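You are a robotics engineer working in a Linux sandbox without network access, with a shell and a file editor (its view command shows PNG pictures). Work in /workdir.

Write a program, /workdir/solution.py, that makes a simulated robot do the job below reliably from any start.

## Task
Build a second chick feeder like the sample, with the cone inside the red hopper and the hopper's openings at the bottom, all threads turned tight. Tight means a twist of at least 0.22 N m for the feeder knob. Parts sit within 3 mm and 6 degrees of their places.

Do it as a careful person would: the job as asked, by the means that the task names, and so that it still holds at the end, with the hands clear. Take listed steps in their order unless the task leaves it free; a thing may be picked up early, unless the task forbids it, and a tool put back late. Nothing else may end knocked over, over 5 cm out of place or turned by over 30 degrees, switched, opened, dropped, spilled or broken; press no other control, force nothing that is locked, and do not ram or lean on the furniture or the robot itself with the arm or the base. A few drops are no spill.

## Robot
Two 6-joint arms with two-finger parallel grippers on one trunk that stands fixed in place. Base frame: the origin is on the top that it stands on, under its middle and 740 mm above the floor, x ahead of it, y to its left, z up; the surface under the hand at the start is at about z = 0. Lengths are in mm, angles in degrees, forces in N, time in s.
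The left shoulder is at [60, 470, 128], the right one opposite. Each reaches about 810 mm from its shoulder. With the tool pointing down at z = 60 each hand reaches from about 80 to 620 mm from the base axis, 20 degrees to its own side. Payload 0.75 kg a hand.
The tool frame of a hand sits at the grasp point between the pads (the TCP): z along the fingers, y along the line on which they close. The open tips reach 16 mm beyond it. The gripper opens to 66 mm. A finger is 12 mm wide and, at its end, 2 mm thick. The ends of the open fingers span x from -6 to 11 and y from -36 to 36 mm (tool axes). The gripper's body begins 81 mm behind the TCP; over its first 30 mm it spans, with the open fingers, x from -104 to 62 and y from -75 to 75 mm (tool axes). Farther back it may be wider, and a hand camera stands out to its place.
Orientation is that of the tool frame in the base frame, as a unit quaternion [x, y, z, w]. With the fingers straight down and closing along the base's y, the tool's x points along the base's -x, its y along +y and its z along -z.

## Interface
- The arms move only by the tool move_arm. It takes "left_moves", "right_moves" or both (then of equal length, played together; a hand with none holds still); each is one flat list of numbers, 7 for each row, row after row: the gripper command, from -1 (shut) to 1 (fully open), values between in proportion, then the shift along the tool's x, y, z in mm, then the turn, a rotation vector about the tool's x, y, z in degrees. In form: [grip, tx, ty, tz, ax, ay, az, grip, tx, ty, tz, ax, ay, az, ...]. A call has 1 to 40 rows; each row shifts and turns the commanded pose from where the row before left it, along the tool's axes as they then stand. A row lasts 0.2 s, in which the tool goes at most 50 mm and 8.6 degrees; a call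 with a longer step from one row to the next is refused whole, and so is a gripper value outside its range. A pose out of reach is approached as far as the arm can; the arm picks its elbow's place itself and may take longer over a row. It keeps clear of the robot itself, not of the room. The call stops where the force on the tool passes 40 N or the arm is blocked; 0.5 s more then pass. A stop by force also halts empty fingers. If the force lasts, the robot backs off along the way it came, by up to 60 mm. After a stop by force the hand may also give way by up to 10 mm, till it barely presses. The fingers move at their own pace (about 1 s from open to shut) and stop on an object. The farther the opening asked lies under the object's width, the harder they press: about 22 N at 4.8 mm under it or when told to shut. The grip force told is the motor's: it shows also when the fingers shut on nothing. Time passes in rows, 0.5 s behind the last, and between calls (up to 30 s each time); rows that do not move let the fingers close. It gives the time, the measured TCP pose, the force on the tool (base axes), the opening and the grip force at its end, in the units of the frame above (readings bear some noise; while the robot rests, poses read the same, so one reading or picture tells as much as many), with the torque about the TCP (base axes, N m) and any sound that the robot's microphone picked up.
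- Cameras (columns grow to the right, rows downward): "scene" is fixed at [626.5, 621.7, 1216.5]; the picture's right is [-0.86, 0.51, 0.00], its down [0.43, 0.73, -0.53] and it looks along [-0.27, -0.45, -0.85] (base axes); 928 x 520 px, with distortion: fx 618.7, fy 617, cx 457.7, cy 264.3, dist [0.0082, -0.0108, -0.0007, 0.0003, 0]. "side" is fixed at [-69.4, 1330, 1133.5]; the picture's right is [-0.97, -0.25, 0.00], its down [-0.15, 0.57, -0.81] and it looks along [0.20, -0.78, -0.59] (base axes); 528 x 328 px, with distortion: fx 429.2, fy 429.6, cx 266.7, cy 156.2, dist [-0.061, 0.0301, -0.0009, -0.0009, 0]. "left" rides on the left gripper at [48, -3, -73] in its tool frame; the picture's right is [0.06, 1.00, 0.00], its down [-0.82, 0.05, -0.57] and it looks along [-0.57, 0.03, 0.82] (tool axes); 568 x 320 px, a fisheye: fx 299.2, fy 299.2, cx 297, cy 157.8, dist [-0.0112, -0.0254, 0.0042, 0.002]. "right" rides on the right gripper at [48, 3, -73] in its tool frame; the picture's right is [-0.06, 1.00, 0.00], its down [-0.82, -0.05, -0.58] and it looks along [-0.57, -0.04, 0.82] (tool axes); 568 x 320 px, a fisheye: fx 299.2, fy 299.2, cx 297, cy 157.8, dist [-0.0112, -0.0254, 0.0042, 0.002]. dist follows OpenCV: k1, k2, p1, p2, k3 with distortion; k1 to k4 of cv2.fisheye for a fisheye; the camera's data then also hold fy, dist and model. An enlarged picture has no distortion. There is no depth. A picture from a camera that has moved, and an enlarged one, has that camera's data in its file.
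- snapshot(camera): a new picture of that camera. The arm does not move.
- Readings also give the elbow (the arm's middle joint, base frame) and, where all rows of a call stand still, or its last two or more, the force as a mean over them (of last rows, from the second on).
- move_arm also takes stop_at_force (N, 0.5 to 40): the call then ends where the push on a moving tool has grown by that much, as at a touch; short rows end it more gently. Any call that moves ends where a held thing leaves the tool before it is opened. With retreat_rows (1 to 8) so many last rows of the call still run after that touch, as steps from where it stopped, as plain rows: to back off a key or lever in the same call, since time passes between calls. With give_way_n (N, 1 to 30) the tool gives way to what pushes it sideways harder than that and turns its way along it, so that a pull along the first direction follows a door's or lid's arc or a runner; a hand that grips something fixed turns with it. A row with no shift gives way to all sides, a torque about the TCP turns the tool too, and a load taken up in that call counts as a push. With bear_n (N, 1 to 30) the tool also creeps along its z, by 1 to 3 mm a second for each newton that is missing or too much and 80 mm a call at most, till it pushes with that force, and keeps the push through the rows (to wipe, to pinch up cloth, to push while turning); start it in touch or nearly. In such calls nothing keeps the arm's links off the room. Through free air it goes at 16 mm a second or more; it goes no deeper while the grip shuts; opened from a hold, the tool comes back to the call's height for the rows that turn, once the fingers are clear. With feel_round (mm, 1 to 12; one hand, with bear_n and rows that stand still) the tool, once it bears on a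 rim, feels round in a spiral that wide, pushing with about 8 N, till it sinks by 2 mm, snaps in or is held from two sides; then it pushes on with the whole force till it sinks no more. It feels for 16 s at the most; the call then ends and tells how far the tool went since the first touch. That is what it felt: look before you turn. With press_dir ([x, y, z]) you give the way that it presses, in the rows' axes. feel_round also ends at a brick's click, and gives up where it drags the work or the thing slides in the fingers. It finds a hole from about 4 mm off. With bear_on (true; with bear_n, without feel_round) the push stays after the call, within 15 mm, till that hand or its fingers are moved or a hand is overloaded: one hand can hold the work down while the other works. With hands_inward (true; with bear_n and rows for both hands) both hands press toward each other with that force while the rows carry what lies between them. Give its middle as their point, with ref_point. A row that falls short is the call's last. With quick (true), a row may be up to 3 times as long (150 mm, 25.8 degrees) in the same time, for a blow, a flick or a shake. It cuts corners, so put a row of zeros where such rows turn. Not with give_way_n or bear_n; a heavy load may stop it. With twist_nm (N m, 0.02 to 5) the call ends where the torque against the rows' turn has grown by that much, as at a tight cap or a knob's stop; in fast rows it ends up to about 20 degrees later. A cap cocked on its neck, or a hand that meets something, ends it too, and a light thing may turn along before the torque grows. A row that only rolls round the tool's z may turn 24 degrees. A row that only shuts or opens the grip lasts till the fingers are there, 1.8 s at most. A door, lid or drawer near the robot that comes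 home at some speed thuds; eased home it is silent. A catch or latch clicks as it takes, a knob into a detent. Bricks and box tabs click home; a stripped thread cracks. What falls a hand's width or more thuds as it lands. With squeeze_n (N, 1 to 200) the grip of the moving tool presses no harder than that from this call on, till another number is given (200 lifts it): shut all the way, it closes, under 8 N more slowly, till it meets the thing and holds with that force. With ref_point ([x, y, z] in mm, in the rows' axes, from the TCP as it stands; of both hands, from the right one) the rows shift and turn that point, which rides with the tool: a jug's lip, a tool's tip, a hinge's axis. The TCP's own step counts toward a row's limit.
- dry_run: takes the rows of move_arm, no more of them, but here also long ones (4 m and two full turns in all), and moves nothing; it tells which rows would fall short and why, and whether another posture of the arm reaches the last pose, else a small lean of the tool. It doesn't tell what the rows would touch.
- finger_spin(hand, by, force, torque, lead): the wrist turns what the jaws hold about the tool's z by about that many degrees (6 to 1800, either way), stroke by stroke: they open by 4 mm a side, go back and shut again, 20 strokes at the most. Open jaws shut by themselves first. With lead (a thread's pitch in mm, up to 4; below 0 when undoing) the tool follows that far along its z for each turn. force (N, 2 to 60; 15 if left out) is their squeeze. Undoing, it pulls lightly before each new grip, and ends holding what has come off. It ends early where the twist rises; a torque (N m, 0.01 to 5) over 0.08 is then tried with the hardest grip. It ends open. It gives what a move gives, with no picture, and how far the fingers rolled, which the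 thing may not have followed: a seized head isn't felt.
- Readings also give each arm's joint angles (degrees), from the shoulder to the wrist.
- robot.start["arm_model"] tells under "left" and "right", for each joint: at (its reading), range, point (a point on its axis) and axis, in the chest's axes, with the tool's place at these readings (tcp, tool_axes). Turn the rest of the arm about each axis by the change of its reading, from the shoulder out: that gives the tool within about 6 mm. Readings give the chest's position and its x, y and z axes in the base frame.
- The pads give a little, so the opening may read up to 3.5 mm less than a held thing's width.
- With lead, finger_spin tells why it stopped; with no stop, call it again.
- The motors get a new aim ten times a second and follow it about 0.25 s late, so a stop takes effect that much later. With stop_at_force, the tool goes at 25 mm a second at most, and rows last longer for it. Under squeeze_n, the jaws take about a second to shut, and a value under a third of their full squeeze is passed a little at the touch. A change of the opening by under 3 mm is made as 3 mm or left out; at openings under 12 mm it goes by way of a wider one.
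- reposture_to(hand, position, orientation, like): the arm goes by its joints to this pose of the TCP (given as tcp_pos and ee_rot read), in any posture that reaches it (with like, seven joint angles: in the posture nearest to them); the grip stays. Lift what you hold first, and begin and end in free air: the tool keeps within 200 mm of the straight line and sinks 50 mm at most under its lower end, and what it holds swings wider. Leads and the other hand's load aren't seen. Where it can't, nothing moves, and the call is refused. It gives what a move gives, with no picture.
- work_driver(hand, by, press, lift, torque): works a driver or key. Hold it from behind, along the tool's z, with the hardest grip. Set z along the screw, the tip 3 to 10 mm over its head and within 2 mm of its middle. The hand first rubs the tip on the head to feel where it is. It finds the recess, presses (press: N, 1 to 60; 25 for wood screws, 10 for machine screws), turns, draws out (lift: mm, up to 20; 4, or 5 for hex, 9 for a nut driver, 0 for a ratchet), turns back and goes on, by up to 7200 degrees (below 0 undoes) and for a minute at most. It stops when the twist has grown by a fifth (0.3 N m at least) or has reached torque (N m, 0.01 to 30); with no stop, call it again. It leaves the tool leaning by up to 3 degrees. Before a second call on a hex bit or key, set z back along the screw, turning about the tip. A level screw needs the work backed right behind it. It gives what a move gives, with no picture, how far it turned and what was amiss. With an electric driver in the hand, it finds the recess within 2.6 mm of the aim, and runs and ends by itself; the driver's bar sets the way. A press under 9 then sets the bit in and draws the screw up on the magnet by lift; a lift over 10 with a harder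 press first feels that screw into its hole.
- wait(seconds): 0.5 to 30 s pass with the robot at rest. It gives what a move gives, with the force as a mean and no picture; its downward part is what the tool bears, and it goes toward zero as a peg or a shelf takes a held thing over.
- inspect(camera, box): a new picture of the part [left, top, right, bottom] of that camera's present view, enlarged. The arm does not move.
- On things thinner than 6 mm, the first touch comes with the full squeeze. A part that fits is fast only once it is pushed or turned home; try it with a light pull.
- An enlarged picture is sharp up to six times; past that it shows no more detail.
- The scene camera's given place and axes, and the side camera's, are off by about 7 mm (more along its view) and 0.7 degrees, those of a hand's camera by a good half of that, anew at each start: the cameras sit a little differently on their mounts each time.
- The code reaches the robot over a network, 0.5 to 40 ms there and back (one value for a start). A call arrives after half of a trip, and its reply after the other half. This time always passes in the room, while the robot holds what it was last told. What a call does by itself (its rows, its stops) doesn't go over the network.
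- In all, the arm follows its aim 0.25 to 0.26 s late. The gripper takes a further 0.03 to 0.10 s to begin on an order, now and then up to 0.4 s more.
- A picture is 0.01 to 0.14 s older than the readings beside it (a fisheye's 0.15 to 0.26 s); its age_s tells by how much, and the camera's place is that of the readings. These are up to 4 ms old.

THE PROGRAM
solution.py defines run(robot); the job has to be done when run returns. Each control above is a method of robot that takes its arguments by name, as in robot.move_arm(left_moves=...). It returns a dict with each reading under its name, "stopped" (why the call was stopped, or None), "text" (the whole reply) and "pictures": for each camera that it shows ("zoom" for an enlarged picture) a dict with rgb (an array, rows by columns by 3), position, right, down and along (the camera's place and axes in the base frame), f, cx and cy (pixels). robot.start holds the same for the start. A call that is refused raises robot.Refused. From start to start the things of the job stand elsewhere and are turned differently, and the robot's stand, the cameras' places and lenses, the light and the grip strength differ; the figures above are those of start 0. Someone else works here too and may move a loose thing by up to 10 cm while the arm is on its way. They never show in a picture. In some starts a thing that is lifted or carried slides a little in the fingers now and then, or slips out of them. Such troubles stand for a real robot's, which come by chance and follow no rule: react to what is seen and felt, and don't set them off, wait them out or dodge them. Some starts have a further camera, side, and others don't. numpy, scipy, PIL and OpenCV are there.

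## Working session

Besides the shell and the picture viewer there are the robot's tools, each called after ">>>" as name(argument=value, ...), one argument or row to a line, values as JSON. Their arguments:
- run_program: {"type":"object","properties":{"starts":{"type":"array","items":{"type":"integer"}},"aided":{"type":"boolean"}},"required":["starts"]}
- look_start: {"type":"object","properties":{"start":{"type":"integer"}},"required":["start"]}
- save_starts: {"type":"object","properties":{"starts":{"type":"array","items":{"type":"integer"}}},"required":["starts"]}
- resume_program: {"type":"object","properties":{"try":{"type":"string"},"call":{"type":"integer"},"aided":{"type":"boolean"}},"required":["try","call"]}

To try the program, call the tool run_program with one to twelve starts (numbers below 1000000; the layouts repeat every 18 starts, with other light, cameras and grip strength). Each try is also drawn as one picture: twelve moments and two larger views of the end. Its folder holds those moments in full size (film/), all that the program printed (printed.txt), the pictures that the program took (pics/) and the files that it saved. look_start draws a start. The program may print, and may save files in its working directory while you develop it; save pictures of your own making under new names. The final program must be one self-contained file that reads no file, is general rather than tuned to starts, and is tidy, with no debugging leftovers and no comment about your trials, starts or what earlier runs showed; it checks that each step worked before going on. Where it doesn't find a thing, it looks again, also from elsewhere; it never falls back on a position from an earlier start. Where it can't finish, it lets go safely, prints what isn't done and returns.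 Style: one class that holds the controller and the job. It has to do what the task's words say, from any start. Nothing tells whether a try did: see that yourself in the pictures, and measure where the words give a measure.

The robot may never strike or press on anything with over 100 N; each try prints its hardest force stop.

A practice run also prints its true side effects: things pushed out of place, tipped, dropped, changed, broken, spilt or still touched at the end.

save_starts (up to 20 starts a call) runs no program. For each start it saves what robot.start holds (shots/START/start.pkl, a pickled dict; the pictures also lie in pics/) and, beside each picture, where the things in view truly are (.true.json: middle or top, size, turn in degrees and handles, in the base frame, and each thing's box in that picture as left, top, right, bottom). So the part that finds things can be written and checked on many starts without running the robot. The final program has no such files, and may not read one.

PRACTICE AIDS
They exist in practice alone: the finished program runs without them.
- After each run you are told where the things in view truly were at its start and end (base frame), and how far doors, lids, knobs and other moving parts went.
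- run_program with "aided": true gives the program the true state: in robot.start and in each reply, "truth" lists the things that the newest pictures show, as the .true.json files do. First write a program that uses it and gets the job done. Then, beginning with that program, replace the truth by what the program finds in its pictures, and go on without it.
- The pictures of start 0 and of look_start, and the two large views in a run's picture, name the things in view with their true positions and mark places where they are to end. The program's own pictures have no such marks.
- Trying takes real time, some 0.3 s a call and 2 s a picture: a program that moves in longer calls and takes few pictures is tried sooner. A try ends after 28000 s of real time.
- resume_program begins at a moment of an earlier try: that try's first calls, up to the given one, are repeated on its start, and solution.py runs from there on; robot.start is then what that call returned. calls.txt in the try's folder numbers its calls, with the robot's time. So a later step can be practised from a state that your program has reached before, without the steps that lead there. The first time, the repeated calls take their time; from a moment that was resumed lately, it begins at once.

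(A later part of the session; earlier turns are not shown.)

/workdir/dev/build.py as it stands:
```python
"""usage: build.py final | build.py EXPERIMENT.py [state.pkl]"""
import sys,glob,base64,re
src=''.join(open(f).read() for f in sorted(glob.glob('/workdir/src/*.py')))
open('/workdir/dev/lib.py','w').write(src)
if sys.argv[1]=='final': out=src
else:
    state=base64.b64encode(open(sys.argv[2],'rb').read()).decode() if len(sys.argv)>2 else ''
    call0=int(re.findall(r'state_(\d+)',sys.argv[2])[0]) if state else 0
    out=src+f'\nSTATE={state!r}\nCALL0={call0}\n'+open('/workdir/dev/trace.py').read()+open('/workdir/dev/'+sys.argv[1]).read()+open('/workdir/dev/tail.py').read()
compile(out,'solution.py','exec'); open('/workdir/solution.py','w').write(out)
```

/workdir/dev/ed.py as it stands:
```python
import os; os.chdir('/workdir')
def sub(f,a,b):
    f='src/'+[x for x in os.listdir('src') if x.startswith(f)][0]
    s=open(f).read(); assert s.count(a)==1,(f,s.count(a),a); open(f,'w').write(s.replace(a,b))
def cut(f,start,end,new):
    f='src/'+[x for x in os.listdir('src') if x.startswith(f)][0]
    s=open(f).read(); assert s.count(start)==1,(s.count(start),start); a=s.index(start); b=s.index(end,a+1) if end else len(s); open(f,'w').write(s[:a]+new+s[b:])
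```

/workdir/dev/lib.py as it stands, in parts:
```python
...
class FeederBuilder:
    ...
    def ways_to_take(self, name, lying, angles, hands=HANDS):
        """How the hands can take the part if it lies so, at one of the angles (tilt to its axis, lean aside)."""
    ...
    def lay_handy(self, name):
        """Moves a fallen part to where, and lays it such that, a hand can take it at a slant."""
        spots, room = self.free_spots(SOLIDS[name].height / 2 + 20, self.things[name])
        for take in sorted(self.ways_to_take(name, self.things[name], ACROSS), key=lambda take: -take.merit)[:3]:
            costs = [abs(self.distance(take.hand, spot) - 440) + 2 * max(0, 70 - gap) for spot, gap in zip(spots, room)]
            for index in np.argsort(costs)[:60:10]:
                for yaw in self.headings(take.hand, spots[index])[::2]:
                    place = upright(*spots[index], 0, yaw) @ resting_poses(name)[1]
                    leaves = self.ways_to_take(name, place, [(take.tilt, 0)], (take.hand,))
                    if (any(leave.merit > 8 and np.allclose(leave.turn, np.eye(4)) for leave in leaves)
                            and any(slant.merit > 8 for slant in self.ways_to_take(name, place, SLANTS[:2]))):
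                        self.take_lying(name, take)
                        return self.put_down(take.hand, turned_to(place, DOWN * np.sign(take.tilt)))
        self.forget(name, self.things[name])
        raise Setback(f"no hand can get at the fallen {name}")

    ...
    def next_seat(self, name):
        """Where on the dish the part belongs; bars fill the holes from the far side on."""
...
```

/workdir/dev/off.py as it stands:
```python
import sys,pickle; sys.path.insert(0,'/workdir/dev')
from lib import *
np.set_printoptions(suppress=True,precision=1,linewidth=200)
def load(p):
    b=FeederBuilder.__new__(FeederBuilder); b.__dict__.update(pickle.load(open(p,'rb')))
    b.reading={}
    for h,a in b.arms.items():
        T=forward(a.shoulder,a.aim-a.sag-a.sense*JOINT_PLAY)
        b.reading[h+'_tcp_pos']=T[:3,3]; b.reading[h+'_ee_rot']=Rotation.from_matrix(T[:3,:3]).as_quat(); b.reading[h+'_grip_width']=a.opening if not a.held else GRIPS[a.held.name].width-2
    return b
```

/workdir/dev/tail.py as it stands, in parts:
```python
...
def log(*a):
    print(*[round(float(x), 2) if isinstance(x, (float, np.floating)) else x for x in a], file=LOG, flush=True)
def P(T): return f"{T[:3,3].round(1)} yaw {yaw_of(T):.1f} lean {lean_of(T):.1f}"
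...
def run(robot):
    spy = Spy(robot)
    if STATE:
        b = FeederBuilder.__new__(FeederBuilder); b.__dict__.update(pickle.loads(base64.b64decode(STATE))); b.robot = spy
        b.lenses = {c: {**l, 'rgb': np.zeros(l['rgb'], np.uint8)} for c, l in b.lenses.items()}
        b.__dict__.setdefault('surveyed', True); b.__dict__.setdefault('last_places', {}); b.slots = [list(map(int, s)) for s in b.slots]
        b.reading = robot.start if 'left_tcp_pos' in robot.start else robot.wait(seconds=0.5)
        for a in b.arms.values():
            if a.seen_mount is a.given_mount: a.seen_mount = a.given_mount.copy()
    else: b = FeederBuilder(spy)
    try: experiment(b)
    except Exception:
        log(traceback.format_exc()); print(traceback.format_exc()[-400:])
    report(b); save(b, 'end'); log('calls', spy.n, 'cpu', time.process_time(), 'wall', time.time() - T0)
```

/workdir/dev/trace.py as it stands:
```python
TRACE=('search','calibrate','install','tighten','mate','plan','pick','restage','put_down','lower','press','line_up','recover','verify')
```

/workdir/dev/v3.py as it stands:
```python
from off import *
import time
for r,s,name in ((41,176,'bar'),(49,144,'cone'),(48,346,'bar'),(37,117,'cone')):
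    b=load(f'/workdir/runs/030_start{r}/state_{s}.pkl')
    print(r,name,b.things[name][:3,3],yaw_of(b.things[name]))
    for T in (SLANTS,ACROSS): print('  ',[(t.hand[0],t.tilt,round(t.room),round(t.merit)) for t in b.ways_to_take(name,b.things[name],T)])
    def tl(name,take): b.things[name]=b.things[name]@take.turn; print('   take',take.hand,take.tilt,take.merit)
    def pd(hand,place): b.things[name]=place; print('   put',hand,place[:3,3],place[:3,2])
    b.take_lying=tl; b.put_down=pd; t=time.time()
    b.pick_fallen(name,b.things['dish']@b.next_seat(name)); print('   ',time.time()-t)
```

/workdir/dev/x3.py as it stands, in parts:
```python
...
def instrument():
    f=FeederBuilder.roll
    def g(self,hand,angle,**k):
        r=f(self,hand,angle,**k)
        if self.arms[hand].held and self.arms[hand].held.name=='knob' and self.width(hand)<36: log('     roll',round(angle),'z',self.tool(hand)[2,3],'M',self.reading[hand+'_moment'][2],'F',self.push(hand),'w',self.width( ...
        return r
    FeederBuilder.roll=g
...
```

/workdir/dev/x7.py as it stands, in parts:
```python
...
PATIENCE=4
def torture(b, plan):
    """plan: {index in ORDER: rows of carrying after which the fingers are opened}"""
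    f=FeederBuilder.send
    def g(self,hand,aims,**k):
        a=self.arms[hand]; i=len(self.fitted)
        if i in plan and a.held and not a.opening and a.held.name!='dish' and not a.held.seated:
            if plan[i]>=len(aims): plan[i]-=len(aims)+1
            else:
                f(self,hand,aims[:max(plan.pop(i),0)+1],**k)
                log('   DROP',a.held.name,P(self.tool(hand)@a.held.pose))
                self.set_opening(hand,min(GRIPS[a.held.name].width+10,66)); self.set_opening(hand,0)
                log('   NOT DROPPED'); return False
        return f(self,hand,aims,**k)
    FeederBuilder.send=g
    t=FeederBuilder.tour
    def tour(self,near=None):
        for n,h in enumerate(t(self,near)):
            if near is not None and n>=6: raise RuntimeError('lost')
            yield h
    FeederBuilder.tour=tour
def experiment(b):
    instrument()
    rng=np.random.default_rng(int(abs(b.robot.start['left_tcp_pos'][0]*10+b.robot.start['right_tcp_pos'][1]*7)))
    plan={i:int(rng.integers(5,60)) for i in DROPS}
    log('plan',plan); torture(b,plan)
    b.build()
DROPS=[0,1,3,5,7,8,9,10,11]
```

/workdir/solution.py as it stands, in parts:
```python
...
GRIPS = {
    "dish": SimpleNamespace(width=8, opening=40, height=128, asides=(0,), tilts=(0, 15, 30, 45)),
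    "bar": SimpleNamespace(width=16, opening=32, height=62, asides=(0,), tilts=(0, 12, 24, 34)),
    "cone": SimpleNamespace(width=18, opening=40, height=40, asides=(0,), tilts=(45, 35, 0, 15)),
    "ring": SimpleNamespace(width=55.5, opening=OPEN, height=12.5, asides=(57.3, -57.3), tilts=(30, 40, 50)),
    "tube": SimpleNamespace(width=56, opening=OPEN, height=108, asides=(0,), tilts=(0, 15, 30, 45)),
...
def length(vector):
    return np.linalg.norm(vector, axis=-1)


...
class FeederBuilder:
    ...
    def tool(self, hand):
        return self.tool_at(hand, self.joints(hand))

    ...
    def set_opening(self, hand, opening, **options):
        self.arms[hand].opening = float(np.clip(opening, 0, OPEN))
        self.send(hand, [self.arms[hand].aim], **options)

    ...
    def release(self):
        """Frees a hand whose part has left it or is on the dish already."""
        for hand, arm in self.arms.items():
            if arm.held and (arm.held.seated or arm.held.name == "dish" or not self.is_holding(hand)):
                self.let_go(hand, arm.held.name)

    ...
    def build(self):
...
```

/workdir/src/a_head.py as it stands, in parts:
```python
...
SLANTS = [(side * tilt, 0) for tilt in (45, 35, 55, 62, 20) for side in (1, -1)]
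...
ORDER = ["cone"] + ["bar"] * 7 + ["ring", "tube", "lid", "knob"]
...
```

```bash
cd /workdir; python3 - <<'EOF'
import sys; sys.path.insert(0,'dev')
from ed import *
sub('e',"self.ways_to_take(name, place, SLANTS[:2])","self.ways_to_take(name, place, SLANTS)")
EOF
python3 dev/build.py final; cd dev; python3 v3.py | cut -c1-250; cat x3.py
```

```text
41 bar [ 64.1 -67.    8.4] 111.64988450313929
   []
   [('l', 90, 0, -1), ('r', 90, 0, -1), ('l', -90, 0, -1), ('l', 70, 2, 0), ('r', 70, 2, 0), ('l', -70, 2, 0), ('r', 110, 0, -2), ('r', -110, 0, -3), ('l', 90, 0, -1), ('l', -90, 0, -1), ('r', -90, 0, -1), ('r', 70, 4, 2), ('r', -70, 6, 4), ('l', 110
   take right -70 3.664241918964443
   put right [ 483.  -391.7    8. ] [-0.9 -0.4  0. ]
   take right 62 25.75
    0.2465064525604248
49 cone [369.  -22.4  23.4] -44.9169370551421
   []
   [('l', 90, -1, -1), ('r', 90, -1, -5), ('l', -90, 1, 1), ('r', -90, 1, -3), ('r', 110, 24, 12), ('l', -110, 29, 12), ('r', -110, 29, 12), ('l', -90, 8, 6), ('l', -110, 26, 11), ('l', 90, 1, -2), ('r', 90, 1, -2), ('l', -90, -1, -4), ('r', -90, -1,
   take right 110 11.851456260332633
   put right [ 443.2 -160.5   23.4] [-0.1 -0.9 -0.3]
   take right 62 12.5
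    0.12424302101135254
48 bar [516.1 357.5   4.8] -112.60694600820565
   [('l', 62, 54, 12), ('l', -62, 55, 12), ('l', 62, 33, 12)]
   [('l', 90, 87, 14), ('l', -90, 85, 14), ('l', 70, 65, 14), ('l', -70, 66, 14), ('l', -110, 66, 13), ('l', 90, 105, 12), ('l', -90, 102, 12), ('l', 70, 90, 12), ('l', -70, 87, 12), ('l', 110, 112, 12), ('l', -110, 92, 12), ('l', -90, 61, 11), ('l',
   take left 62 25.75
    0.1496572494506836
37 cone [437.2 -43.6  23. ] -113.93729990813915
   [('l', 62, 24, 12), ('l', -62, 43, 12)]
   [('l', 90, 70, 11), ('l', -90, 73, 11), ('l', 70, 34, 14), ('l', -70, 61, 14), ('l', 70, -3, -11), ('l', -70, 48, 6), ('l', 90, 44, 11), ('l', -90, 45, 11), ('l', 70, 33, 10), ('l', -70, 33, 10), ('l', 110, 44, 6), ('r', 110, 44, 7), ('l', -110, 4
   take left 62 12.5
    0.0094757080078125
TRACE=('search','calibrate','install','tighten','mate','plan','pick','pick_fallen','put_aside','restage','put_down','advance','seat','find','look_at_seat','look_at_rack','find_fallen','is_seated','watch','regrip','twist_home')
def instrument():
    f=FeederBuilder.roll
    def g(self,hand,angle,**k):
        r=f(self,hand,angle,**k)
        if self.arms[hand].held and self.arms[hand].held.name=='knob' and self.width(hand)<36: log('     roll',round(angle),'z',self.tool(hand)[2,3],'M',self.reading[hand+'_moment'][2],'F',self.push(hand),'w',self.width(hand))
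        return r
    FeederBuilder.roll=g
def experiment(b):
    instrument()
    b.build()
```

>>> save_starts(
  starts=[38,47,50,51,52,53,66,67],
)

```text
shots/38: start.pkl, pics/000_scene.true.json, pics/000_right.true.json, pics/000_left.true.json, pics/000_side.true.json
shots/47: start.pkl, pics/000_scene.true.json, pics/000_right.true.json, pics/000_left.true.json, pics/000_side.true.json
shots/50: start.pkl, pics/000_scene.true.json, pics/000_right.true.json, pics/000_left.true.json, pics/000_side.true.json
shots/51: start.pkl, pics/000_scene.true.json, pics/000_right.true.json, pics/000_left.true.json, pics/000_side.true.json
shots/52: start.pkl, pics/000_scene.true.json, pics/000_right.true.json, pics/000_left.true.json, pics/000_side.true.json
shots/53: start.pkl, pics/000_scene.true.json, pics/000_right.true.json, pics/000_left.true.json, pics/000_side.true.json
shots/66: start.pkl, pics/000_scene.true.json, pics/000_right.true.json, pics/000_left.true.json, pics/000_side.true.json
shots/67: start.pkl, pics/000_scene.true.json, pics/000_right.true.json, pics/000_left.true.json, pics/000_side.true.json
```

```bash
cd /workdir; cat > dev/mk9.py <<'EOF'
"""mk9.py "{start:{index:rows}}" -> dev/x9.py"""
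import sys,pickle
plans=eval(sys.argv[1]); table={}
for s,p in plans.items():
    st=pickle.load(open(f'/workdir/shots/{s}/start.pkl','rb')); table[tuple(st['left_tcp_pos'][:2])]=p
src=open('/workdir/dev/x3.py').read().replace("'pick_fallen',","'pick_fallen','lay_handy',").split('def experiment')[0]
src+=f'PLANS={table!r}\n'+'''
def torture(b, plan):
    f=FeederBuilder.send
    def g(self,hand,aims,**k):
        a=self.arms[hand]; i=len(self.fitted)
        if i in plan and a.held and not a.opening and a.held.name!='dish' and not a.held.seated:
            if plan[i]>=len(aims): plan[i]-=len(aims)+1
            else:
                f(self,hand,aims[:max(plan.pop(i),0)+1],**k)
                log('   DROP',a.held.name,P(self.tool(hand)@a.held.pose))
                self.set_opening(hand,min(GRIPS[a.held.name].width+10,66)); self.set_opening(hand,0)
                log('   NOT DROPPED'); return False
        return f(self,hand,aims,**k)
    FeederBuilder.send=g
    t=FeederBuilder.tour
    def tour(self,near=None):
        for n,h in enumerate(t(self,near)):
            if near is not None and n>=12: raise RuntimeError('lost')
            yield h
    FeederBuilder.tour=tour
    p=FeederBuilder.persist
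    def persist(self,step,*a):
        try: r=p(self,step,*a)
        except RuntimeError: r=False
        if not r and a and a[0] in ('bar','cone'):
            log('   SKIP',a[0]); print('SKIP',a[0]); self.release()
            for arm in self.arms.values(): arm.held=None
            self.things.pop(a[0],None); return True
        return r
    FeederBuilder.persist=persist
def experiment(b):
    instrument()
    key=min(PLANS,key=lambda k:length(np.subtract(k,b.robot.start['left_tcp_pos'][:2])))
    plan=dict(PLANS[key]) if not STATE else {}
    log('plan',plan); torture(b,plan)
    b.build()
'''
open('/workdir/dev/x9.py','w').write(src)
EOF
python3 dev/mk9.py "{38:{},47:{},67:{},50:{1:12,4:48,10:30},51:{0:30,3:56,9:25},52:{2:30,6:40,11:25},53:{5:20,8:22},66:{3:44,7:52,9:8}}"; python3 dev/build.py x9.py; grep PLANS= solution.py
```

```text
PLANS={(310.8, 167.2): {}, (326.9, 131.2): {}, (394.8, 470.8): {}, (298.7, 188.9): {1: 12, 4: 48, 10: 30}, (380.9, 228.3): {0: 30, 3: 56, 9: 25}, (370.2, 192.0): {2: 30, 6: 40, 11: 25}, (288.1, 205.3): {5: 20, 8: 22}, (344.5, 236.4): {3: 44, 7: 52, 9: 8}}
```

```bash
cd /workdir; python3 - <<'EOF'
s=open('dev/x9.py').read()
s+='''
def experiment(b):
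    instrument()
    name=ORDER[len(b.fitted)]
    log('result',b.persist(b.install,name,b.next_seat(name)))
'''
open('dev/x10.py','w').write(s)
EOF
python3 dev/build.py x10.py runs/030_start49/state_136.pkl
```

```text
(no output)
```

>>> resume_program(
  try="runs/030_start49",
  call=136,
  aided=true,
)

```text
start 49: the program ran to its end; ended at 444 s after 111 calls; force stops 0; side effects: none; picture: runs/036_start49/film.png
truly, at the start (base frame, mm): feeder dish middle [98.0, -186.0, 83.0], turned -71.0 degrees; guard bar middle [263.0, 175.0, 51.0], turned -90.0 degrees; guard bar middle [263.0, 125.0, 51.0], turned -90.0 degrees; guard bar middle [263.0, 75.0, 51.0], turned -90.0 degrees; guard bar middle [263.0, 25.0, 51.0], turned -90.0 degrees; guard bar middle [207.0, 150.0, 51.0], turned -90.0 degrees; guard bar middle [207.0, 100.0, 51.0], turned -90.0 degrees; guard bar middle [207.0, 50.0, 51.0], turned -90.0 degrees; spreader cone middle [409.0, 41.0, 24.0], turned 169.0 degrees; guard ring middle [341.0, -537.0, 6.0], turned -19.0 degrees; hopper tube middle [347.0, 196.0, 63.0], turned 133.0 degrees; hopper lid middle [287.0, -89.0, 12.0], turned 100.0 degrees; feeder knob middle [341.0, -255.0, 16.0], turned 102.0 degrees; sample sign middle [560.0, -240.0, 30.0], turned -94.0 degrees
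truly, at the end (base frame, mm): feeder dish middle [142.0, -105.0, 83.0], turned -77.0 degrees; guard bar middle [263.0, 175.0, 51.0], turned -90.0 degrees; guard bar middle [263.0, 125.0, 51.0], turned -90.0 degrees; guard bar middle [263.0, 75.0, 51.0], turned -90.0 degrees; guard bar middle [263.0, 25.0, 51.0], turned -90.0 degrees; guard bar middle [207.0, 150.0, 51.0], turned -90.0 degrees; guard bar middle [207.0, 100.0, 51.0], turned -90.0 degrees; guard bar middle [207.0, 50.0, 51.0], turned -90.0 degrees; spreader cone middle [142.0, -105.0, 34.0], turned 73.0 degrees; guard ring middle [341.0, -537.0, 6.0], turned -19.0 degrees; hopper tube middle [347.0, 196.0, 63.0], turned 133.0 degrees; hopper lid middle [287.0, -89.0, 12.0], turned 100.0 degrees; feeder knob middle [341.0, -255.0, 16.0], turned 102.0 degrees
```

```bash
cd /workdir; d=$(ls -dt runs/* | head -1); echo $d; cut -c1-190 $d/log.txt | head -90
```

```text
runs/036_start49
[0 t275] install cone [ 0.  0. 10.]
[0 t275] find cone [ 0.  0. 10.]
[3 t286] find_fallen left  cone
   anyhow1 cone 2s [352.  -6.  16.] [ 300. -106.   14.] [156.   5.  13.]
   fit2 cone 0.95 n248 [368.6 -22.6  23.7] yaw -45.0 lean 107.9 d [ 1.  -0.   0.1]
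   fit3 cone 0.13 n193 [342.7  11.8   0.3] yaw 130.7 lean 69.0 d [ 5.7  2.1 -7.4]
   fit4 cone 0.58 n92 [289.4 -87.9  27.3] yaw 119.9 lean 114.8 d [-2.8 -2.7  3.1]
   fit5 cone 0.08 n185 [ 303.1 -129.2    6.7] yaw -60.0 lean 65.6 d [-1.2 -0.4 -0.7]
   fit6 cone 0.26 n103 [133.8   5.6  17.4] yaw -180.0 lean 109.3 d [ 0.4  0.8 -3.8]
   -> find_fallen 0.95 [368.6 -22.6  23.7] yaw -45.0 lean 107.9
   fit7 cone 0.12 n200 [350.6 -19.   -0.1] yaw 121.8 lean 0.1 d [-2.3  0.4 -0.1]
   -> find False
[7 t286] pick_fallen cone [ 139. -109.   10.]
[7 t286] lay_handy cone
[7 t286] pick right cone [369. -23.  24.] [-8.  0. 37.] 
   fit8 cone 1.00 n200 [368.7 -22.6  24.6] yaw -40.7 lean 108.2 d [ 0.1 -0.   0.7]
   fit9 cone 0.99 n198 [368.6 -22.3  24.3] yaw -48.8 lean 108.1 d [-0.   0.3 -0.3]
[14 t303] advance right [342.   5.  21.]  8 
    -> -0.2 tool [341.9   4.   20.6] F [0.7 0.2 1.9] w 39.9
    -> None tool [341.   3.  48.] F [ 0.9  0.7 -1.9] w 17.2 part [368.1 -22.8  54. ] yaw -46.4 lean 108.3
[23 t315] put_down right [ 443. -160.   23.]
   fit10 cone 0.97 n181 [37.1 -0.2 -6.3] yaw 1.3 lean 70.7 d [-0.1  0.9  0.6]
[27 t329] advance right [ 438. -197.   18.] 
    -> 0.1 tool [ 436.6 -198.8   18.3] F [-4.9 -3.3  8.1] w 16.8 part [ 441.6 -161.9   23.5] yaw 84.0 lean 107.8
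[34 t336] pick right cone [ 443. -160.   23.] [-8.  0. 44.] 
   fit11 cone 0.95 n192 [ 452.7 -162.3   23.6] yaw 87.1 lean 107.8 d [ 6.2 -1.1  0.3]
   fit12 cone 0.94 n196 [ 453.  -162.3   23.5] yaw 85.5 lean 107.8 d [ 0.4 -0.1 -0.1]
[40 t347] advance right [ 441. -205.   18.]  8 
    -> -1.4 tool [ 440.4 -203.7   16.9] F [-3.9 -1.2  0.9] w 39.9
    -> None tool [ 441.7 -202.2   50.5] F [ 0.3 -0.3 -3.6] w 15.8 part [ 454.1 -161.1   57.2] yaw 73.4 lean 107.9
[49 t359] put_aside right
[49 t359] put_down right [ 275. -351.    0.]
   fit13 cone 0.99 n114 [37.2  0.1 26.3] yaw -179.6 lean 118.3 d [ 2.7 -0.3 -0.1]
[52 t370] advance right [ 271. -348.   45.] 
    -> -0.1 tool [ 271.6 -348.5   45.1] F [-7.  -1.4 18.9] w 15.8 part [ 276.7 -351.6   -0.1] yaw -30.9 lean 0.6
[60 t379] plan cone [ 139. -109.   10.]
   -> right tilt 45.0 aside 0.0 short 0 merit 19.83 head -31.15
[60 t379] pick right cone [ 275. -351.    0.] [-6.  0. 46.]  32 0
   fit14 cone 0.95 n181 [ 276.4 -351.7    0.8] yaw -31.5 lean 0.1 d [ 1.2 -0.4  0.8]
   fit15 cone 0.94 n183 [ 276.2 -351.5    0.5] yaw -31.9 lean 0.1 d [-0.2  0.2 -0.3]
[66 t387] advance right [ 271. -348.   47.]  8 
    -> -0.2 tool [ 271.  -348.1   46.8] F [-0.1  0.   1.6] w 39.6
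    -> None tool [ 273.5 -349.8   81.5] F [ 0.4  0.  -3.7] w 15.8 part [ 278.3 -351.5   34.3] yaw -31.0 lean 0.7
[75 t399] mate right [ 0.  0. 10.]
   fit16 cone 0.94 n164 [30.2  0.1 36.8] yaw -179.8 lean 134.4 d [-0.2 -0.5  0.4]
   fit17 dish 0.98 n257 [ 140.2 -109.2    0.2] yaw 127.7 lean 0.0 d [0.9 0.1 0.2]
[80 t409] advance right [ 137. -113.  214.] 
    -> 0.2 tool [ 136.3 -113.1  213.8] F [0.1 0.6 0.9] w 15.8 part [ 139.9 -109.4  166.4] yaw 47.8 lean 0.1
[84 t413] advance right [ 137. -113.  207.] 
    -> 0.3 tool [ 136.6 -112.5  206.8] F [-1.2  0.3  0.5] w 15.8 part [ 140.3 -108.7  159.5] yaw 47.5 lean 0.2
[87 t416] seat right [ 137. -113.   58.]
[87 t416] advance right [ 137. -113.   58.]  10
    -> 0.0 tool [ 136.2 -111.6   57.8] F [-1.6 -5.5 12.1] w 15.8 part [ 140.7 -105.8   10.7] yaw 49.3 lean 2.7
    -> None tool [ 136.2 -111.6   57.8] F [-1.6 -5.5 12.1] w 15.8 part [ 140.7 -105.8   10.7] yaw 49.3 lean 2.7
[110 t444] is_seated right cone [ 0.  0. 10.]
   fit18 cone 0.91 n185 [ 140.2 -107.1   10.9] yaw 127.7 lean 0.0 d [0.1 2.  0.2]
result True
left offsets [-0.26  0.28  0.32 -1.46 -1.68 -1.69] mount [-3.59 -0.76  0.  ]
right offsets [-0.31  0.27  0.45 -2.19  2.33 -0.95] mount [-8.08  1.31  1.97]
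sample [567.2 -21.6  -3. ] yaw 125.6 lean 0.4
rack [233.8  94.6  -1.2] yaw -0.9 lean 0.6
tube [347.8 188.3  -2.1] yaw 147.9 lean 0.5
lid [283.1 -95.4  -1.1] yaw 109.7 lean 0.3
knob [ 333.1 -258.3   -0.9] yaw 110.2 lean 0.3
ring [ 328.8 -543.4   -0.2] yaw 133.8 lean 0.2
dish [ 140.2 -109.2    0.2] yaw 127.7 lean 0.0
calls 111 cpu 7.66 wall 329.42
```

```bash
cd /workdir; python3 dev/build.py x9.py; cp -r src dev/src_037
```

```text
(no output)
```

>>> run_program(
  starts=[50,51,52,53,66,38,47,67],
  aided=true,
)

```text
start 50: the program ran to its end; ended at 1052 s after 648 calls; force stops 0; side effects: none; picture: runs/037_start50/film.png
truly, at the start (base frame, mm): feeder dish middle [217.0, 8.0, 83.0], turned -17.0 degrees; guard bar middle [313.0, 425.0, 51.0], turned -90.0 degrees; guard bar middle [313.0, 375.0, 51.0], turned -90.0 degrees; guard bar middle [313.0, 325.0, 51.0], turned -90.0 degrees; guard bar middle [313.0, 275.0, 51.0], turned -90.0 degrees; guard bar middle [257.0, 400.0, 51.0], turned -90.0 degrees; guard bar middle [257.0, 350.0, 51.0], turned -90.0 degrees; guard bar middle [257.0, 300.0, 51.0], turned -90.0 degrees; spreader cone middle [427.0, 229.0, 24.0], turned -145.0 degrees; guard ring middle [466.0, -274.0, 6.0], turned 72.0 degrees; hopper tube middle [436.0, 404.0, 63.0], turned 108.0 degrees; hopper lid middle [227.0, -180.0, 12.0], turned 116.0 degrees; feeder knob middle [456.0, -46.0, 16.0], turned -166.0 degrees; sample feeder middle [620.0, 240.0, 91.0], turned -80.0 degrees; sample sign middle [610.0, 10.0, 30.0], turned -94.0 degrees
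truly, at the end (base frame, mm): feeder dish middle [218.0, 8.0, 83.0], turned -18.0 degrees; guard bar middle [284.0, -13.0, 59.0], turned -86.0 degrees; guard bar middle [275.0, 46.0, 59.0], turned -146.0 degrees; guard bar middle [168.0, 56.0, 59.0], turned -109.0 degrees; guard bar middle [224.0, 77.0, 59.0], turned -124.0 degrees; guard bar middle [257.0, 400.0, 51.0], turned -82.0 degrees; guard bar middle [183.0, -51.0, 59.0], turned -122.0 degrees; guard bar middle [150.0, -2.0, 59.0], turned -77.0 degrees; spreader cone middle [217.0, 7.0, 34.0], turned 123.0 degrees; guard ring middle [218.0, 9.0, 96.0], turned 136.0 degrees; hopper tube middle [218.0, 8.0, 73.0], turned 47.0 degrees; hopper lid middle [163.0, 24.0, 114.0], turned 127.0 degrees; feeder knob middle [456.0, -46.0, 16.0], turned -166.0 degrees; oyster shell tin middle [698.0, 423.0, 593.0], turned -80.0 degrees
Setback: the bar isn't between the fingers any more.
SKIP bar
Setback: the bar isn't between the fingers any more.
Setback: the lid isn't between the fingers any more.
Setback: no hand can fit the lid.
Setback: no hand can fit the lid.
Setback: no hand can fit the lid.
Setback: no hand can fit the lid.
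Not done. Still to fit: lid, knob.

start 51: the program ran to its end; ended at 1461 s after 925 calls; force stops 0; side effects: none; picture: runs/037_start51/film.png
truly, at the start (base frame, mm): feeder dish middle [345.0, 79.0, 83.0], turned 9.0 degrees; guard bar middle [313.0, 375.0, 51.0], turned -90.0 degrees; guard bar middle [313.0, 325.0, 51.0], turned -90.0 degrees; guard bar middle [313.0, 275.0, 51.0], turned -90.0 degrees; guard bar middle [313.0, 225.0, 51.0], turned -90.0 degrees; guard bar middle [257.0, 350.0, 51.0], turned -90.0 degrees; guard bar middle [257.0, 300.0, 51.0], turned -90.0 degrees; guard bar middle [257.0, 250.0, 51.0], turned -90.0 degrees; spreader cone middle [411.0, 324.0, 24.0], turned -146.0 degrees; guard ring middle [135.0, -195.0, 6.0], turned 11.0 degrees; hopper tube middle [82.0, 84.0, 63.0], turned -43.0 degrees; hopper lid middle [430.0, -134.0, 12.0], turned -13.0 degrees; feeder knob middle [532.0, -144.0, 16.0], turned -104.0 degrees; sample feeder middle [620.0, 190.0, 91.0], turned -80.0 degrees; sample sign middle [610.0, -40.0, 30.0], turned -94.0 degrees
truly, at the end (base frame, mm): feeder dish middle [349.0, 93.0, 83.0], turned -24.0 degrees; guard bar middle [413.0, 65.0, 59.0], turned -96.0 degrees; guard bar middle [281.0, 91.0, 59.0], turned -172.0 degrees; guard bar middle [305.0, 146.0, 59.0], turned -115.0 degrees; guard bar middle [363.0, 161.0, 59.0], turned -147.0 degrees; guard bar middle [366.0, 27.0, 59.0], turned -145.0 degrees; guard bar middle [308.0, 38.0, 59.0], turned -127.0 degrees; guard bar middle [410.0, 125.0, 59.0], turned -156.0 degrees; spreader cone middle [349.0, 92.0, 34.0], turned -47.0 degrees; guard ring middle [350.0, 93.0, 96.0], turned -24.0 degrees; hopper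 tube middle [349.0, 93.0, 72.0], turned -49.0 degrees; hopper lid middle [349.0, 93.0, 139.0], turned -13.0 degrees; feeder knob middle [349.0, 93.0, 166.0], turned -75.0 degrees
Setback: the cone isn't where it was.
Setback: the cone isn't where it was.
Setback: the cone isn't between the fingers any more.
Setback: the ring isn't where it was.
Setback: the ring isn't between the fingers any more.
Setback: the tube isn't between the fingers any more.
Setback: the lid isn't between the fingers any more.
The feeder is built and its knob is tight.

start 52: the program ran to its end; ended at 1229 s after 750 calls; force stops 0; side effects: none; picture: runs/037_start52/film.png
truly, at the start (base frame, mm): feeder dish middle [169.0, -4.0, 83.0], turned 92.0 degrees; guard bar middle [313.0, 325.0, 51.0], turned -90.0 degrees; guard bar middle [313.0, 275.0, 51.0], turned -90.0 degrees; guard bar middle [313.0, 225.0, 51.0], turned -90.0 degrees; guard bar middle [313.0, 175.0, 51.0], turned -90.0 degrees; guard bar middle [257.0, 300.0, 51.0], turned -90.0 degrees; guard bar middle [257.0, 250.0, 51.0], turned -90.0 degrees; guard bar middle [257.0, 200.0, 51.0], turned -90.0 degrees; spreader cone middle [429.0, 199.0, 24.0], turned 152.0 degrees; guard ring middle [180.0, -264.0, 6.0], turned -131.0 degrees; hopper tube middle [415.0, 300.0, 63.0], turned 178.0 degrees; hopper lid middle [453.0, -250.0, 12.0], turned -12.0 degrees; feeder knob middle [534.0, -71.0, 16.0], turned 26.0 degrees; sample feeder middle [620.0, 140.0, 91.0], turned -80.0 degrees; sample sign middle [610.0, -90.0, 30.0], turned -94.0 degrees
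truly, at the end (base frame, mm): feeder dish middle [169.0, -5.0, 83.0], turned 92.0 degrees; guard bar middle [141.0, -68.0, 59.0], turned -113.0 degrees; guard bar middle [102.0, -22.0, 59.0], turned -46.0 degrees; guard bar middle [57.0, 47.0, 8.0], turned 172.0 degrees; guard bar middle [167.0, 64.0, 59.0], turned -113.0 degrees; guard bar middle [201.0, -66.0, 59.0], turned -124.0 degrees; guard bar middle [237.0, -18.0, 59.0], turned -69.0 degrees; guard bar middle [222.0, 39.0, 59.0], turned -149.0 degrees; spreader cone middle [170.0, -5.0, 34.0], turned -23.0 degrees; guard ring middle [169.0, -4.0, 96.0], turned -11.0 degrees; hopper tube middle [170.0, -5.0, 73.0], turned 130.0 degrees; hopper lid middle [170.0, -5.0, 140.0], turned 36.0 degrees; feeder knob middle [574.0, 49.0, 18.0], turned 130.0 degrees
Setback: the bar isn't between the fingers any more.
Setback: the bar isn't between the fingers any more.
SKIP bar
Setback: the knob isn't between the fingers any more.
Not done. Still to fit: knob.

start 53: the program ran to its end; ended at 1341 s after 859 calls; force stops 0; side effects: none; picture: runs/037_start53/film.png
truly, at the start (base frame, mm): feeder dish middle [298.0, -1.0, 83.0], turned -178.0 degrees; guard bar middle [263.0, 375.0, 51.0], turned -90.0 degrees; guard bar middle [263.0, 325.0, 51.0], turned -90.0 degrees; guard bar middle [263.0, 275.0, 51.0], turned -90.0 degrees; guard bar middle [263.0, 225.0, 51.0], turned -90.0 degrees; guard bar middle [207.0, 350.0, 51.0], turned -90.0 degrees; guard bar middle [207.0, 300.0, 51.0], turned -90.0 degrees; guard bar middle [207.0, 250.0, 51.0], turned -90.0 degrees; spreader cone middle [384.0, 210.0, 24.0], turned -145.0 degrees; guard ring middle [149.0, -273.0,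 6.0], turned 144.0 degrees; hopper tube middle [399.0, 348.0, 63.0], turned 174.0 degrees; hopper lid middle [489.0, -231.0, 12.0], turned 140.0 degrees; feeder knob middle [477.0, 11.0, 16.0], turned -91.0 degrees; sample sign middle [560.0, -40.0, 30.0], turned -94.0 degrees; sample feeder middle [570.0, 190.0, 91.0], turned -80.0 degrees
truly, at the end (base frame, mm): feeder dish middle [292.0, 42.0, 83.0], turned 69.0 degrees; guard bar middle [242.0, -5.0, 59.0], turned 154.0 degrees; guard bar middle [298.0, -26.0, 59.0], turned -162.0 degrees; guard bar middle [350.0, 4.0, 59.0], turned 143.0 degrees; guard bar middle [358.0, 64.0, 59.0], turned 142.0 degrees; guard bar middle [224.0, 52.0, 59.0], turned 178.0 degrees; guard bar middle [257.0, 102.0, 59.0], turned 136.0 degrees; guard bar middle [317.0, 107.0, 59.0], turned -108.0 degrees; spreader cone middle [292.0, 43.0, 34.0], turned -45.0 degrees; guard ring middle [293.0, 42.0, 96.0], turned 121.0 degrees; hopper tube middle [292.0, 43.0, 72.0], turned 17.0 degrees; hopper lid middle [292.0, 43.0, 139.0], turned 60.0 degrees; feeder knob middle [292.0, 42.0, 166.0], turned -174.0 degrees; oyster shell tin middle [648.0, 373.0, 593.0], turned -80.0 degrees
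Setback: the bar isn't between the fingers any more.
Setback: the ring isn't between the fingers any more.
Setback: the knob isn't seen on its seat.
The feeder is built and its knob is tight.

start 66: the program ran to its end; ended at 1281 s after 827 calls; force stops 0; side effects: none; picture: runs/037_start66/film.png
truly, at the start (base frame, mm): feeder dish middle [324.0, 13.0, 83.0], turned 121.0 degrees; guard bar middle [313.0, 325.0, 51.0], turned -90.0 degrees; guard bar middle [313.0, 275.0, 51.0], turned -90.0 degrees; guard bar middle [313.0, 225.0, 51.0], turned -90.0 degrees; guard bar middle [313.0, 175.0, 51.0], turned -90.0 degrees; guard bar middle [257.0, 300.0, 51.0], turned -90.0 degrees; guard bar middle [257.0, 250.0, 51.0], turned -90.0 degrees; guard bar middle [257.0, 200.0, 51.0], turned -90.0 degrees; spreader cone middle [480.0, 320.0, 24.0], turned 129.0 degrees; guard ring middle [228.0, -245.0, 6.0], turned -99.0 degrees; hopper tube middle [219.0, 373.0, 63.0], turned 88.0 degrees; hopper lid middle [522.0, -334.0, 12.0], turned -121.0 degrees; feeder knob middle [504.0, -55.0, 16.0], turned -9.0 degrees; sample sign middle [610.0, -90.0, 30.0], turned -94.0 degrees; sample feeder middle [620.0, 140.0, 91.0], turned -80.0 degrees
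truly, at the end (base frame, mm): feeder dish middle [244.0, 31.0, 83.0], turned -101.0 degrees; guard bar middle [286.0, 86.0, 59.0], turned 56.0 degrees; guard bar middle [313.0, 33.0, 59.0], turned 4.0 degrees; guard bar middle [288.0, -22.0, 59.0], turned 69.0 degrees; guard bar middle [231.0, -37.0, 59.0], turned 46.0 degrees; guard bar middle [227.0, 98.0, 59.0], turned 76.0 degrees; guard bar middle [181.0, 59.0, 59.0], turned 78.0 degrees; guard bar middle [183.0, -1.0, 59.0], turned 21.0 degrees; spreader cone middle [243.0, 31.0, 34.0], turned -96.0 degrees; guard ring middle [243.0, 31.0, 96.0], turned 156.0 degrees; hopper tube middle [243.0, 31.0, 72.0], turned -164.0 degrees; hopper lid middle [243.0, 31.0, 139.0], turned 78.0 degrees; feeder knob middle [244.0, 31.0, 166.0], turned 89.0 degrees
Setback: the bar isn't between the fingers any more.
Setback: the tube isn't between the fingers any more.
The feeder is built and its knob is tight.

start 38: the program ran to its end; ended at 1096 s after 715 calls; force stops 0; side effects: none; picture: runs/037_start38/film.png
truly, at the start (base frame, mm): feeder dish middle [315.0, 35.0, 83.0], turned -158.0 degrees; guard bar middle [313.0, 325.0, 51.0], turned -90.0 degrees; guard bar middle [313.0, 275.0, 51.0], turned -90.0 degrees; guard bar middle [313.0, 225.0, 51.0], turned -90.0 degrees; guard bar middle [313.0, 175.0, 51.0], turned -90.0 degrees; guard bar middle [257.0, 300.0, 51.0], turned -90.0 degrees; guard bar middle [257.0, 250.0, 51.0], turned -90.0 degrees; guard bar middle [257.0, 200.0, 51.0], turned -90.0 degrees; spreader cone middle [437.0, 209.0, 24.0], turned -30.0 degrees; guard ring middle [340.0, -353.0, 6.0], turned -91.0 degrees; hopper tube middle [136.0, 163.0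, 63.0], turned -101.0 degrees; hopper lid middle [299.0, -159.0, 12.0], turned 77.0 degrees; feeder knob middle [439.0, -139.0, 16.0], turned 159.0 degrees; sample feeder middle [620.0, 140.0, 91.0], turned -80.0 degrees; sample sign middle [610.0, -90.0, 30.0], turned -94.0 degrees
truly, at the end (base frame, mm): feeder dish middle [322.0, 50.0, 83.0], turned 145.0 degrees; guard bar middle [256.0, 31.0, 59.0], turned -168.0 degrees; guard bar middle [267.0, 90.0, 59.0], turned 141.0 degrees; guard bar middle [319.0, 118.0, 59.0], turned -152.0 degrees; guard bar middle [374.0, 96.0, 59.0], turned -151.0 degrees; guard bar middle [296.0, -14.0, 59.0], turned 176.0 degrees; guard bar middle [356.0, -11.0, 59.0], turned -125.0 degrees; guard bar middle [391.0, 38.0, 59.0], turned 172.0 degrees; spreader cone middle [323.0, 50.0, 34.0], turned -37.0 degrees; guard ring middle [324.0, 50.0, 96.0], turned -113.0 degrees; hopper tube middle [323.0, 51.0, 72.0], turned -143.0 degrees; hopper lid middle [323.0, 50.0, 139.0], turned 58.0 degrees; feeder knob middle [322.0, 50.0, 166.0], turned 26.0 degrees
The feeder is built and its knob is tight.

start 47: the program ran to its end; ended at 1309 s after 869 calls; force stops 0; side effects: none; picture: runs/037_start47/film.png
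truly, at the start (base frame, mm): feeder dish middle [276.0, 35.0, 83.0], turned 8.0 degrees; guard bar middle [313.0, 325.0, 51.0], turned -90.0 degrees; guard bar middle [313.0, 275.0, 51.0], turned -90.0 degrees; guard bar middle [313.0, 225.0, 51.0], turned -90.0 degrees; guard bar middle [313.0, 175.0, 51.0], turned -90.0 degrees; guard bar middle [257.0, 300.0, 51.0], turned -90.0 degrees; guard bar middle [257.0, 250.0, 51.0], turned -90.0 degrees; guard bar middle [257.0, 200.0, 51.0], turned -90.0 degrees; spreader cone middle [435.0, 246.0, 24.0], turned -178.0 degrees; guard ring middle [179.0, -248.0, 6.0], turned 166.0 degrees; hopper tube middle [96.0, 228.0, 63.0], turned 173.0 degrees; hopper lid middle [435.0, -22.0, 12.0], turned -96.0 degrees; feeder knob middle [329.0, -313.0, 16.0], turned 163.0 degrees; sample feeder middle [620.0, 140.0, 91.0], turned -80.0 degrees; sample sign middle [610.0, -90.0, 30.0], turned -94.0 degrees
truly, at the end (base frame, mm): feeder dish middle [273.0, 48.0, 83.0], turned 39.0 degrees; guard bar middle [303.0, -14.0, 59.0], turned -69.0 degrees; guard bar middle [243.0, -14.0, 59.0], turned -122.0 degrees; guard bar middle [206.0, 32.0, 59.0], turned -57.0 degrees; guard bar middle [219.0, 90.0, 59.0], turned -72.0 degrees; guard bar middle [341.0, 33.0, 59.0], turned -155.0 degrees; guard bar middle [327.0, 91.0, 59.0], turned -25.0 degrees; guard bar middle [272.0, 117.0, 59.0], turned -90.0 degrees; spreader cone middle [274.0, 48.0, 34.0], turned -114.0 degrees; guard ring middle [274.0, 48.0, 96.0], turned -115.0 degrees; hopper tube middle [274.0, 49.0, 72.0], turned -133.0 degrees; hopper lid middle [273.0, 48.0, 139.0], turned -94.0 degrees; feeder knob middle [273.0, 48.0, 166.0], turned 131.0 degrees
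Setback: the bar isn't seen on its seat.
The feeder is built and its knob is tight.

start 67: the program ran to its end; ended at 1217 s after 756 calls; force stops 0; side effects: none; picture: runs/037_start67/film.png
truly, at the start (base frame, mm): feeder dish middle [98.0, -186.0, 83.0], turned -71.0 degrees; guard bar middle [263.0, 175.0, 51.0], turned -90.0 degrees; guard bar middle [263.0, 125.0, 51.0], turned -90.0 degrees; guard bar middle [263.0, 75.0, 51.0], turned -90.0 degrees; guard bar middle [263.0, 25.0, 51.0], turned -90.0 degrees; guard bar middle [207.0, 150.0, 51.0], turned -90.0 degrees; guard bar middle [207.0, 100.0, 51.0], turned -90.0 degrees; guard bar middle [207.0, 50.0, 51.0], turned -90.0 degrees; spreader cone middle [409.0, 41.0, 24.0], turned 169.0 degrees; guard ring middle [341.0, -537.0, 6.0], turned -19.0 degrees; hopper tube middle [347.0, 196.0, 63.0], turned 133.0 degrees; hopper lid middle [287.0, -89.0, 12.0], turned 100.0 degrees; feeder knob middle [341.0, -255.0, 16.0], turned 102.0 degrees; sample sign middle [560.0, -240.0, 30.0], turned -94.0 degrees
truly, at the end (base frame, mm): feeder dish middle [140.0, -110.0, 83.0], turned -86.0 degrees; guard bar middle [106.0, -50.0, 59.0], turned -154.0 degrees; guard bar middle [166.0, -46.0, 59.0], turned -120.0 degrees; guard bar middle [197.0, -149.0, 59.0], turned -59.0 degrees; guard bar middle [145.0, -178.0, 59.0], turned -96.0 degrees; guard bar middle [206.0, -89.0, 59.0], turned -113.0 degrees; guard bar middle [72.0, -99.0, 59.0], turned -132.0 degrees; guard bar middle [90.0, -157.0, 59.0], turned -92.0 degrees; spreader cone middle [140.0, -110.0, 34.0], turned -120.0 degrees; guard ring middle [140.0, -109.0, 96.0], turned 69.0 degrees; hopper tube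 middle [140.0, -110.0, 72.0], turned 103.0 degrees; hopper lid middle [140.0, -110.0, 139.0], turned 20.0 degrees; feeder knob middle [140.0, -110.0, 166.0], turned 121.0 degrees; sample sign middle [560.0, -240.0, 30.0], turned -94.0 degrees
The feeder is built and its knob is tight.
```

```bash
cd /workdir; for r in 50 51 52 53 66 38 47 67; do echo "== $r $(tail -1 runs/037_start$r/log.txt)"; grep -n "DROP\|RAISED install\|SKIP\|STOPPED\|TEXT\|-> find_fallen\|twist_home\|-> find \|lay_handy\|pick_fallen" runs/037_start$r/log.txt | cut -c1-150; done
```

```text
== 50 calls 648 cpu 114.34 wall 1059.68
78:   DROP bar [250.1 402.3  58.5] yaw -50.4 lean 0.5
80:   RAISED install the bar isn't between the fingers any more
155:   RAISED install lost
156:   SKIP bar
219:   DROP bar [144.9  -2.8  40.7] yaw -140.6 lean 0.1
221:   RAISED install the bar isn't between the fingers any more
239:   -> find_fallen 0.87 [ 44.  -27.2   4.6] yaw 17.2 lean 72.2
241:   -> find False
242:[338 t577] pick_fallen bar [145.  -4.  13.]
399:   DROP lid [158.2  24.2 193.6] yaw 72.0 lean 1.2
400:   TEXT 633 heard: thud
402:   RAISED install the lid isn't between the fingers any more
417:   -> find False
419:   RAISED install no hand can fit the lid
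422:   RAISED install no hand can fit the lid
425:   RAISED install no hand can fit the lid
428:   RAISED install no hand can fit the lid
== 51 calls 925 cpu 83.7 wall 1916.62
51:   RAISED install the cone isn't where it was
60:   -> find_fallen 0.84 [378.4 248.6   0.4] yaw 0.3 lean 0.1
62:   -> find False
69:   RAISED install the cone isn't where it was
78:   -> find_fallen 0.89 [378.2 248.2  -0.2] yaw 1.4 lean 0.1
80:   -> find False
90:   STOPPED move_arm stopped in row 15 (left hand): the held thing left the tool; the commanded pose is now the measured one
91:   TEXT 100 heard: thud
93:   RAISED install the cone isn't between the fingers any more
133:   -> find_fallen 0.95 [689.3 437.   24.6] yaw -5.5 lean 109.1
134:   -> find False
135:[135 t236] pick_fallen cone [348.  78.  10.]
136:[135 t236] lay_handy cone
236:   DROP bar [415.6  88.4  30.5] yaw -32.0 lean 0.2
237:   NOT DROPPED
355:   RAISED install the ring isn't where it was
363:   -> find False
373:   STOPPED move_arm stopped in row 15 (right hand): the held thing left the tool; the commanded pose is now the measured one
374:   TEXT 563 heard: thud
376:   RAISED install the ring isn't between the fingers any more
383:   -> find False
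420:   DROP tube [213.2  45.  203.6] yaw -66.4 lean 0.4
421:   TEXT 627 heard: thud
423:   RAISED install the tube isn't between the fingers any more
430:   -> find_fallen 0.96 [214.7  44.9  -0.4] yaw 0.6 lean 0.3
432:   -> find False
464:   STOPPED move_arm stopped in row 4 (right hand): the held thing left the tool; the commanded pose is now the measured one
466:   RAISED install the lid isn't between the fingers any more
473:   -> find_fallen 1.0 [ 436.9 -140.    -0.2] yaw 4.9 lean 0.1
475:   -> find False
588:   STOPPED move_arm stopped in row 4 (left hand): the torque grew by the amount asked; the commanded pose is now the measured one
590:[890 t1420] twist_home left
602:   -> twist_home 0.41
== 52 calls 750 cpu 164.74 wall 1331.66
100:   DROP bar [247.2  70.7 219.8] yaw -74.6 lean 1.1
101:   TEXT 181 heard: thud
103:   RAISED install the bar isn't between the fingers any more
123:   -> find_fallen 0.96 [249.6  71.3  -0.3] yaw 0.0 lean 0.4
125:   -> find False
237:   DROP bar [109.5  37.7  53.6] yaw -68.7 lean 1.0
239:   RAISED install the bar isn't between the fingers any more
316:   RAISED install lost
317:   SKIP bar
427:   DROP knob [ 466.6 -128.2  211.6] yaw 39.9 lean 0.4
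428:   TEXT 682 heard: thud, thud
431:   RAISED install the knob isn't between the fingers any more
507:   RAISED install lost
== 53 calls 859 cpu 50.43 wall 1875.69
182:   DROP bar [212.3 236.1 202.5] yaw -53.5 lean 0.5
183:   TEXT 335 heard: thud
185:   RAISED install the bar isn't between the fingers any more
197:   -> find_fallen 0.85 [108.  198.9   4.4] yaw 17.1 lean 76.9
198:   -> find False
199:[348 t526] pick_fallen bar [225.  29.  12.]
275:   DROP ring [ 186.5 -245.4  207.4] yaw 90.8 lean 2.0
276:   TEXT 477 heard: thud
278:   RAISED install the ring isn't between the fingers any more
285:   -> find False
443:   STOPPED move_arm stopped in row 12 (left hand): the torque grew by the amount asked; the commanded pose is now the measured one
445:[742 t1211] twist_home left
468:   -> twist_home 0.43
472:   RAISED install the knob isn't seen on its seat
479:   -> find False
489:   STOPPED move_arm stopped in row 2 (left hand): the torque grew by the amount asked; the commanded pose is now the measured one
491:[822 t1297] twist_home left
503:   -> twist_home 0.45
== 66 calls 827 cpu 53.62 wall 1833.22
155:   DROP bar [313.9  25.9  43.1] yaw -30.1 lean 1.2
157:   RAISED install the bar isn't between the fingers any more
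249:   DROP bar [219.7  76.9  33.1] yaw -67.2 lean 0.8
250:   NOT DROPPED
301:   DROP tube [222.9 376.4  28.6] yaw -29.0 lean 1.3
303:   RAISED install the tube isn't between the fingers any more
310:   -> find_fallen 0.9 [222.1 377.4  -1. ] yaw -3.6 lean 0.7
312:   -> find False
445:   STOPPED move_arm stopped in row 24 (left hand): the torque grew by the amount asked; the commanded pose is now the measured one
447:[784 t1232] twist_home left
461:   -> twist_home 0.44
== 38 calls 715 cpu 38.24 wall 1677.23
384:   STOPPED move_arm stopped in row 8 (left hand): the torque grew by the amount asked; the commanded pose is now the measured one
386:[669 t1047] twist_home left
404:   -> twist_home 0.45
== 47 calls 869 cpu 45.45 wall 1914.07
95:   RAISED install the bar isn't seen on its seat
115:   -> find_fallen 0.88 [402.2 -98.8   7.8] yaw -143.5 lean 90.2
116:   -> find False
117:[177 t276] pick_fallen bar [327.  -9.  12.]
429:   STOPPED move_arm stopped in row 29 (left hand): the torque grew by the amount asked; the commanded pose is now the measured one
431:[726 t1146] twist_home left
446:   -> twist_home 0.3
452:   STOPPED move_arm stopped in row 3 (left hand): the torque grew by the amount asked; the commanded pose is now the measured one
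454:[776 t1204] twist_home left
469:   -> twist_home 0.32
475:   STOPPED move_arm stopped in row 3 (left hand): the torque grew by the amount asked; the commanded pose is now the measured one
477:[827 t1261] twist_home left
494:   -> twist_home 0.39
== 67 calls 756 cpu 47.5 wall 1582.21
398:   STOPPED move_arm stopped in row 29 (right hand): the torque grew by the amount asked; the commanded pose is now the measured one
400:[717 t1171] twist_home right
415:   -> twist_home 0.41
```

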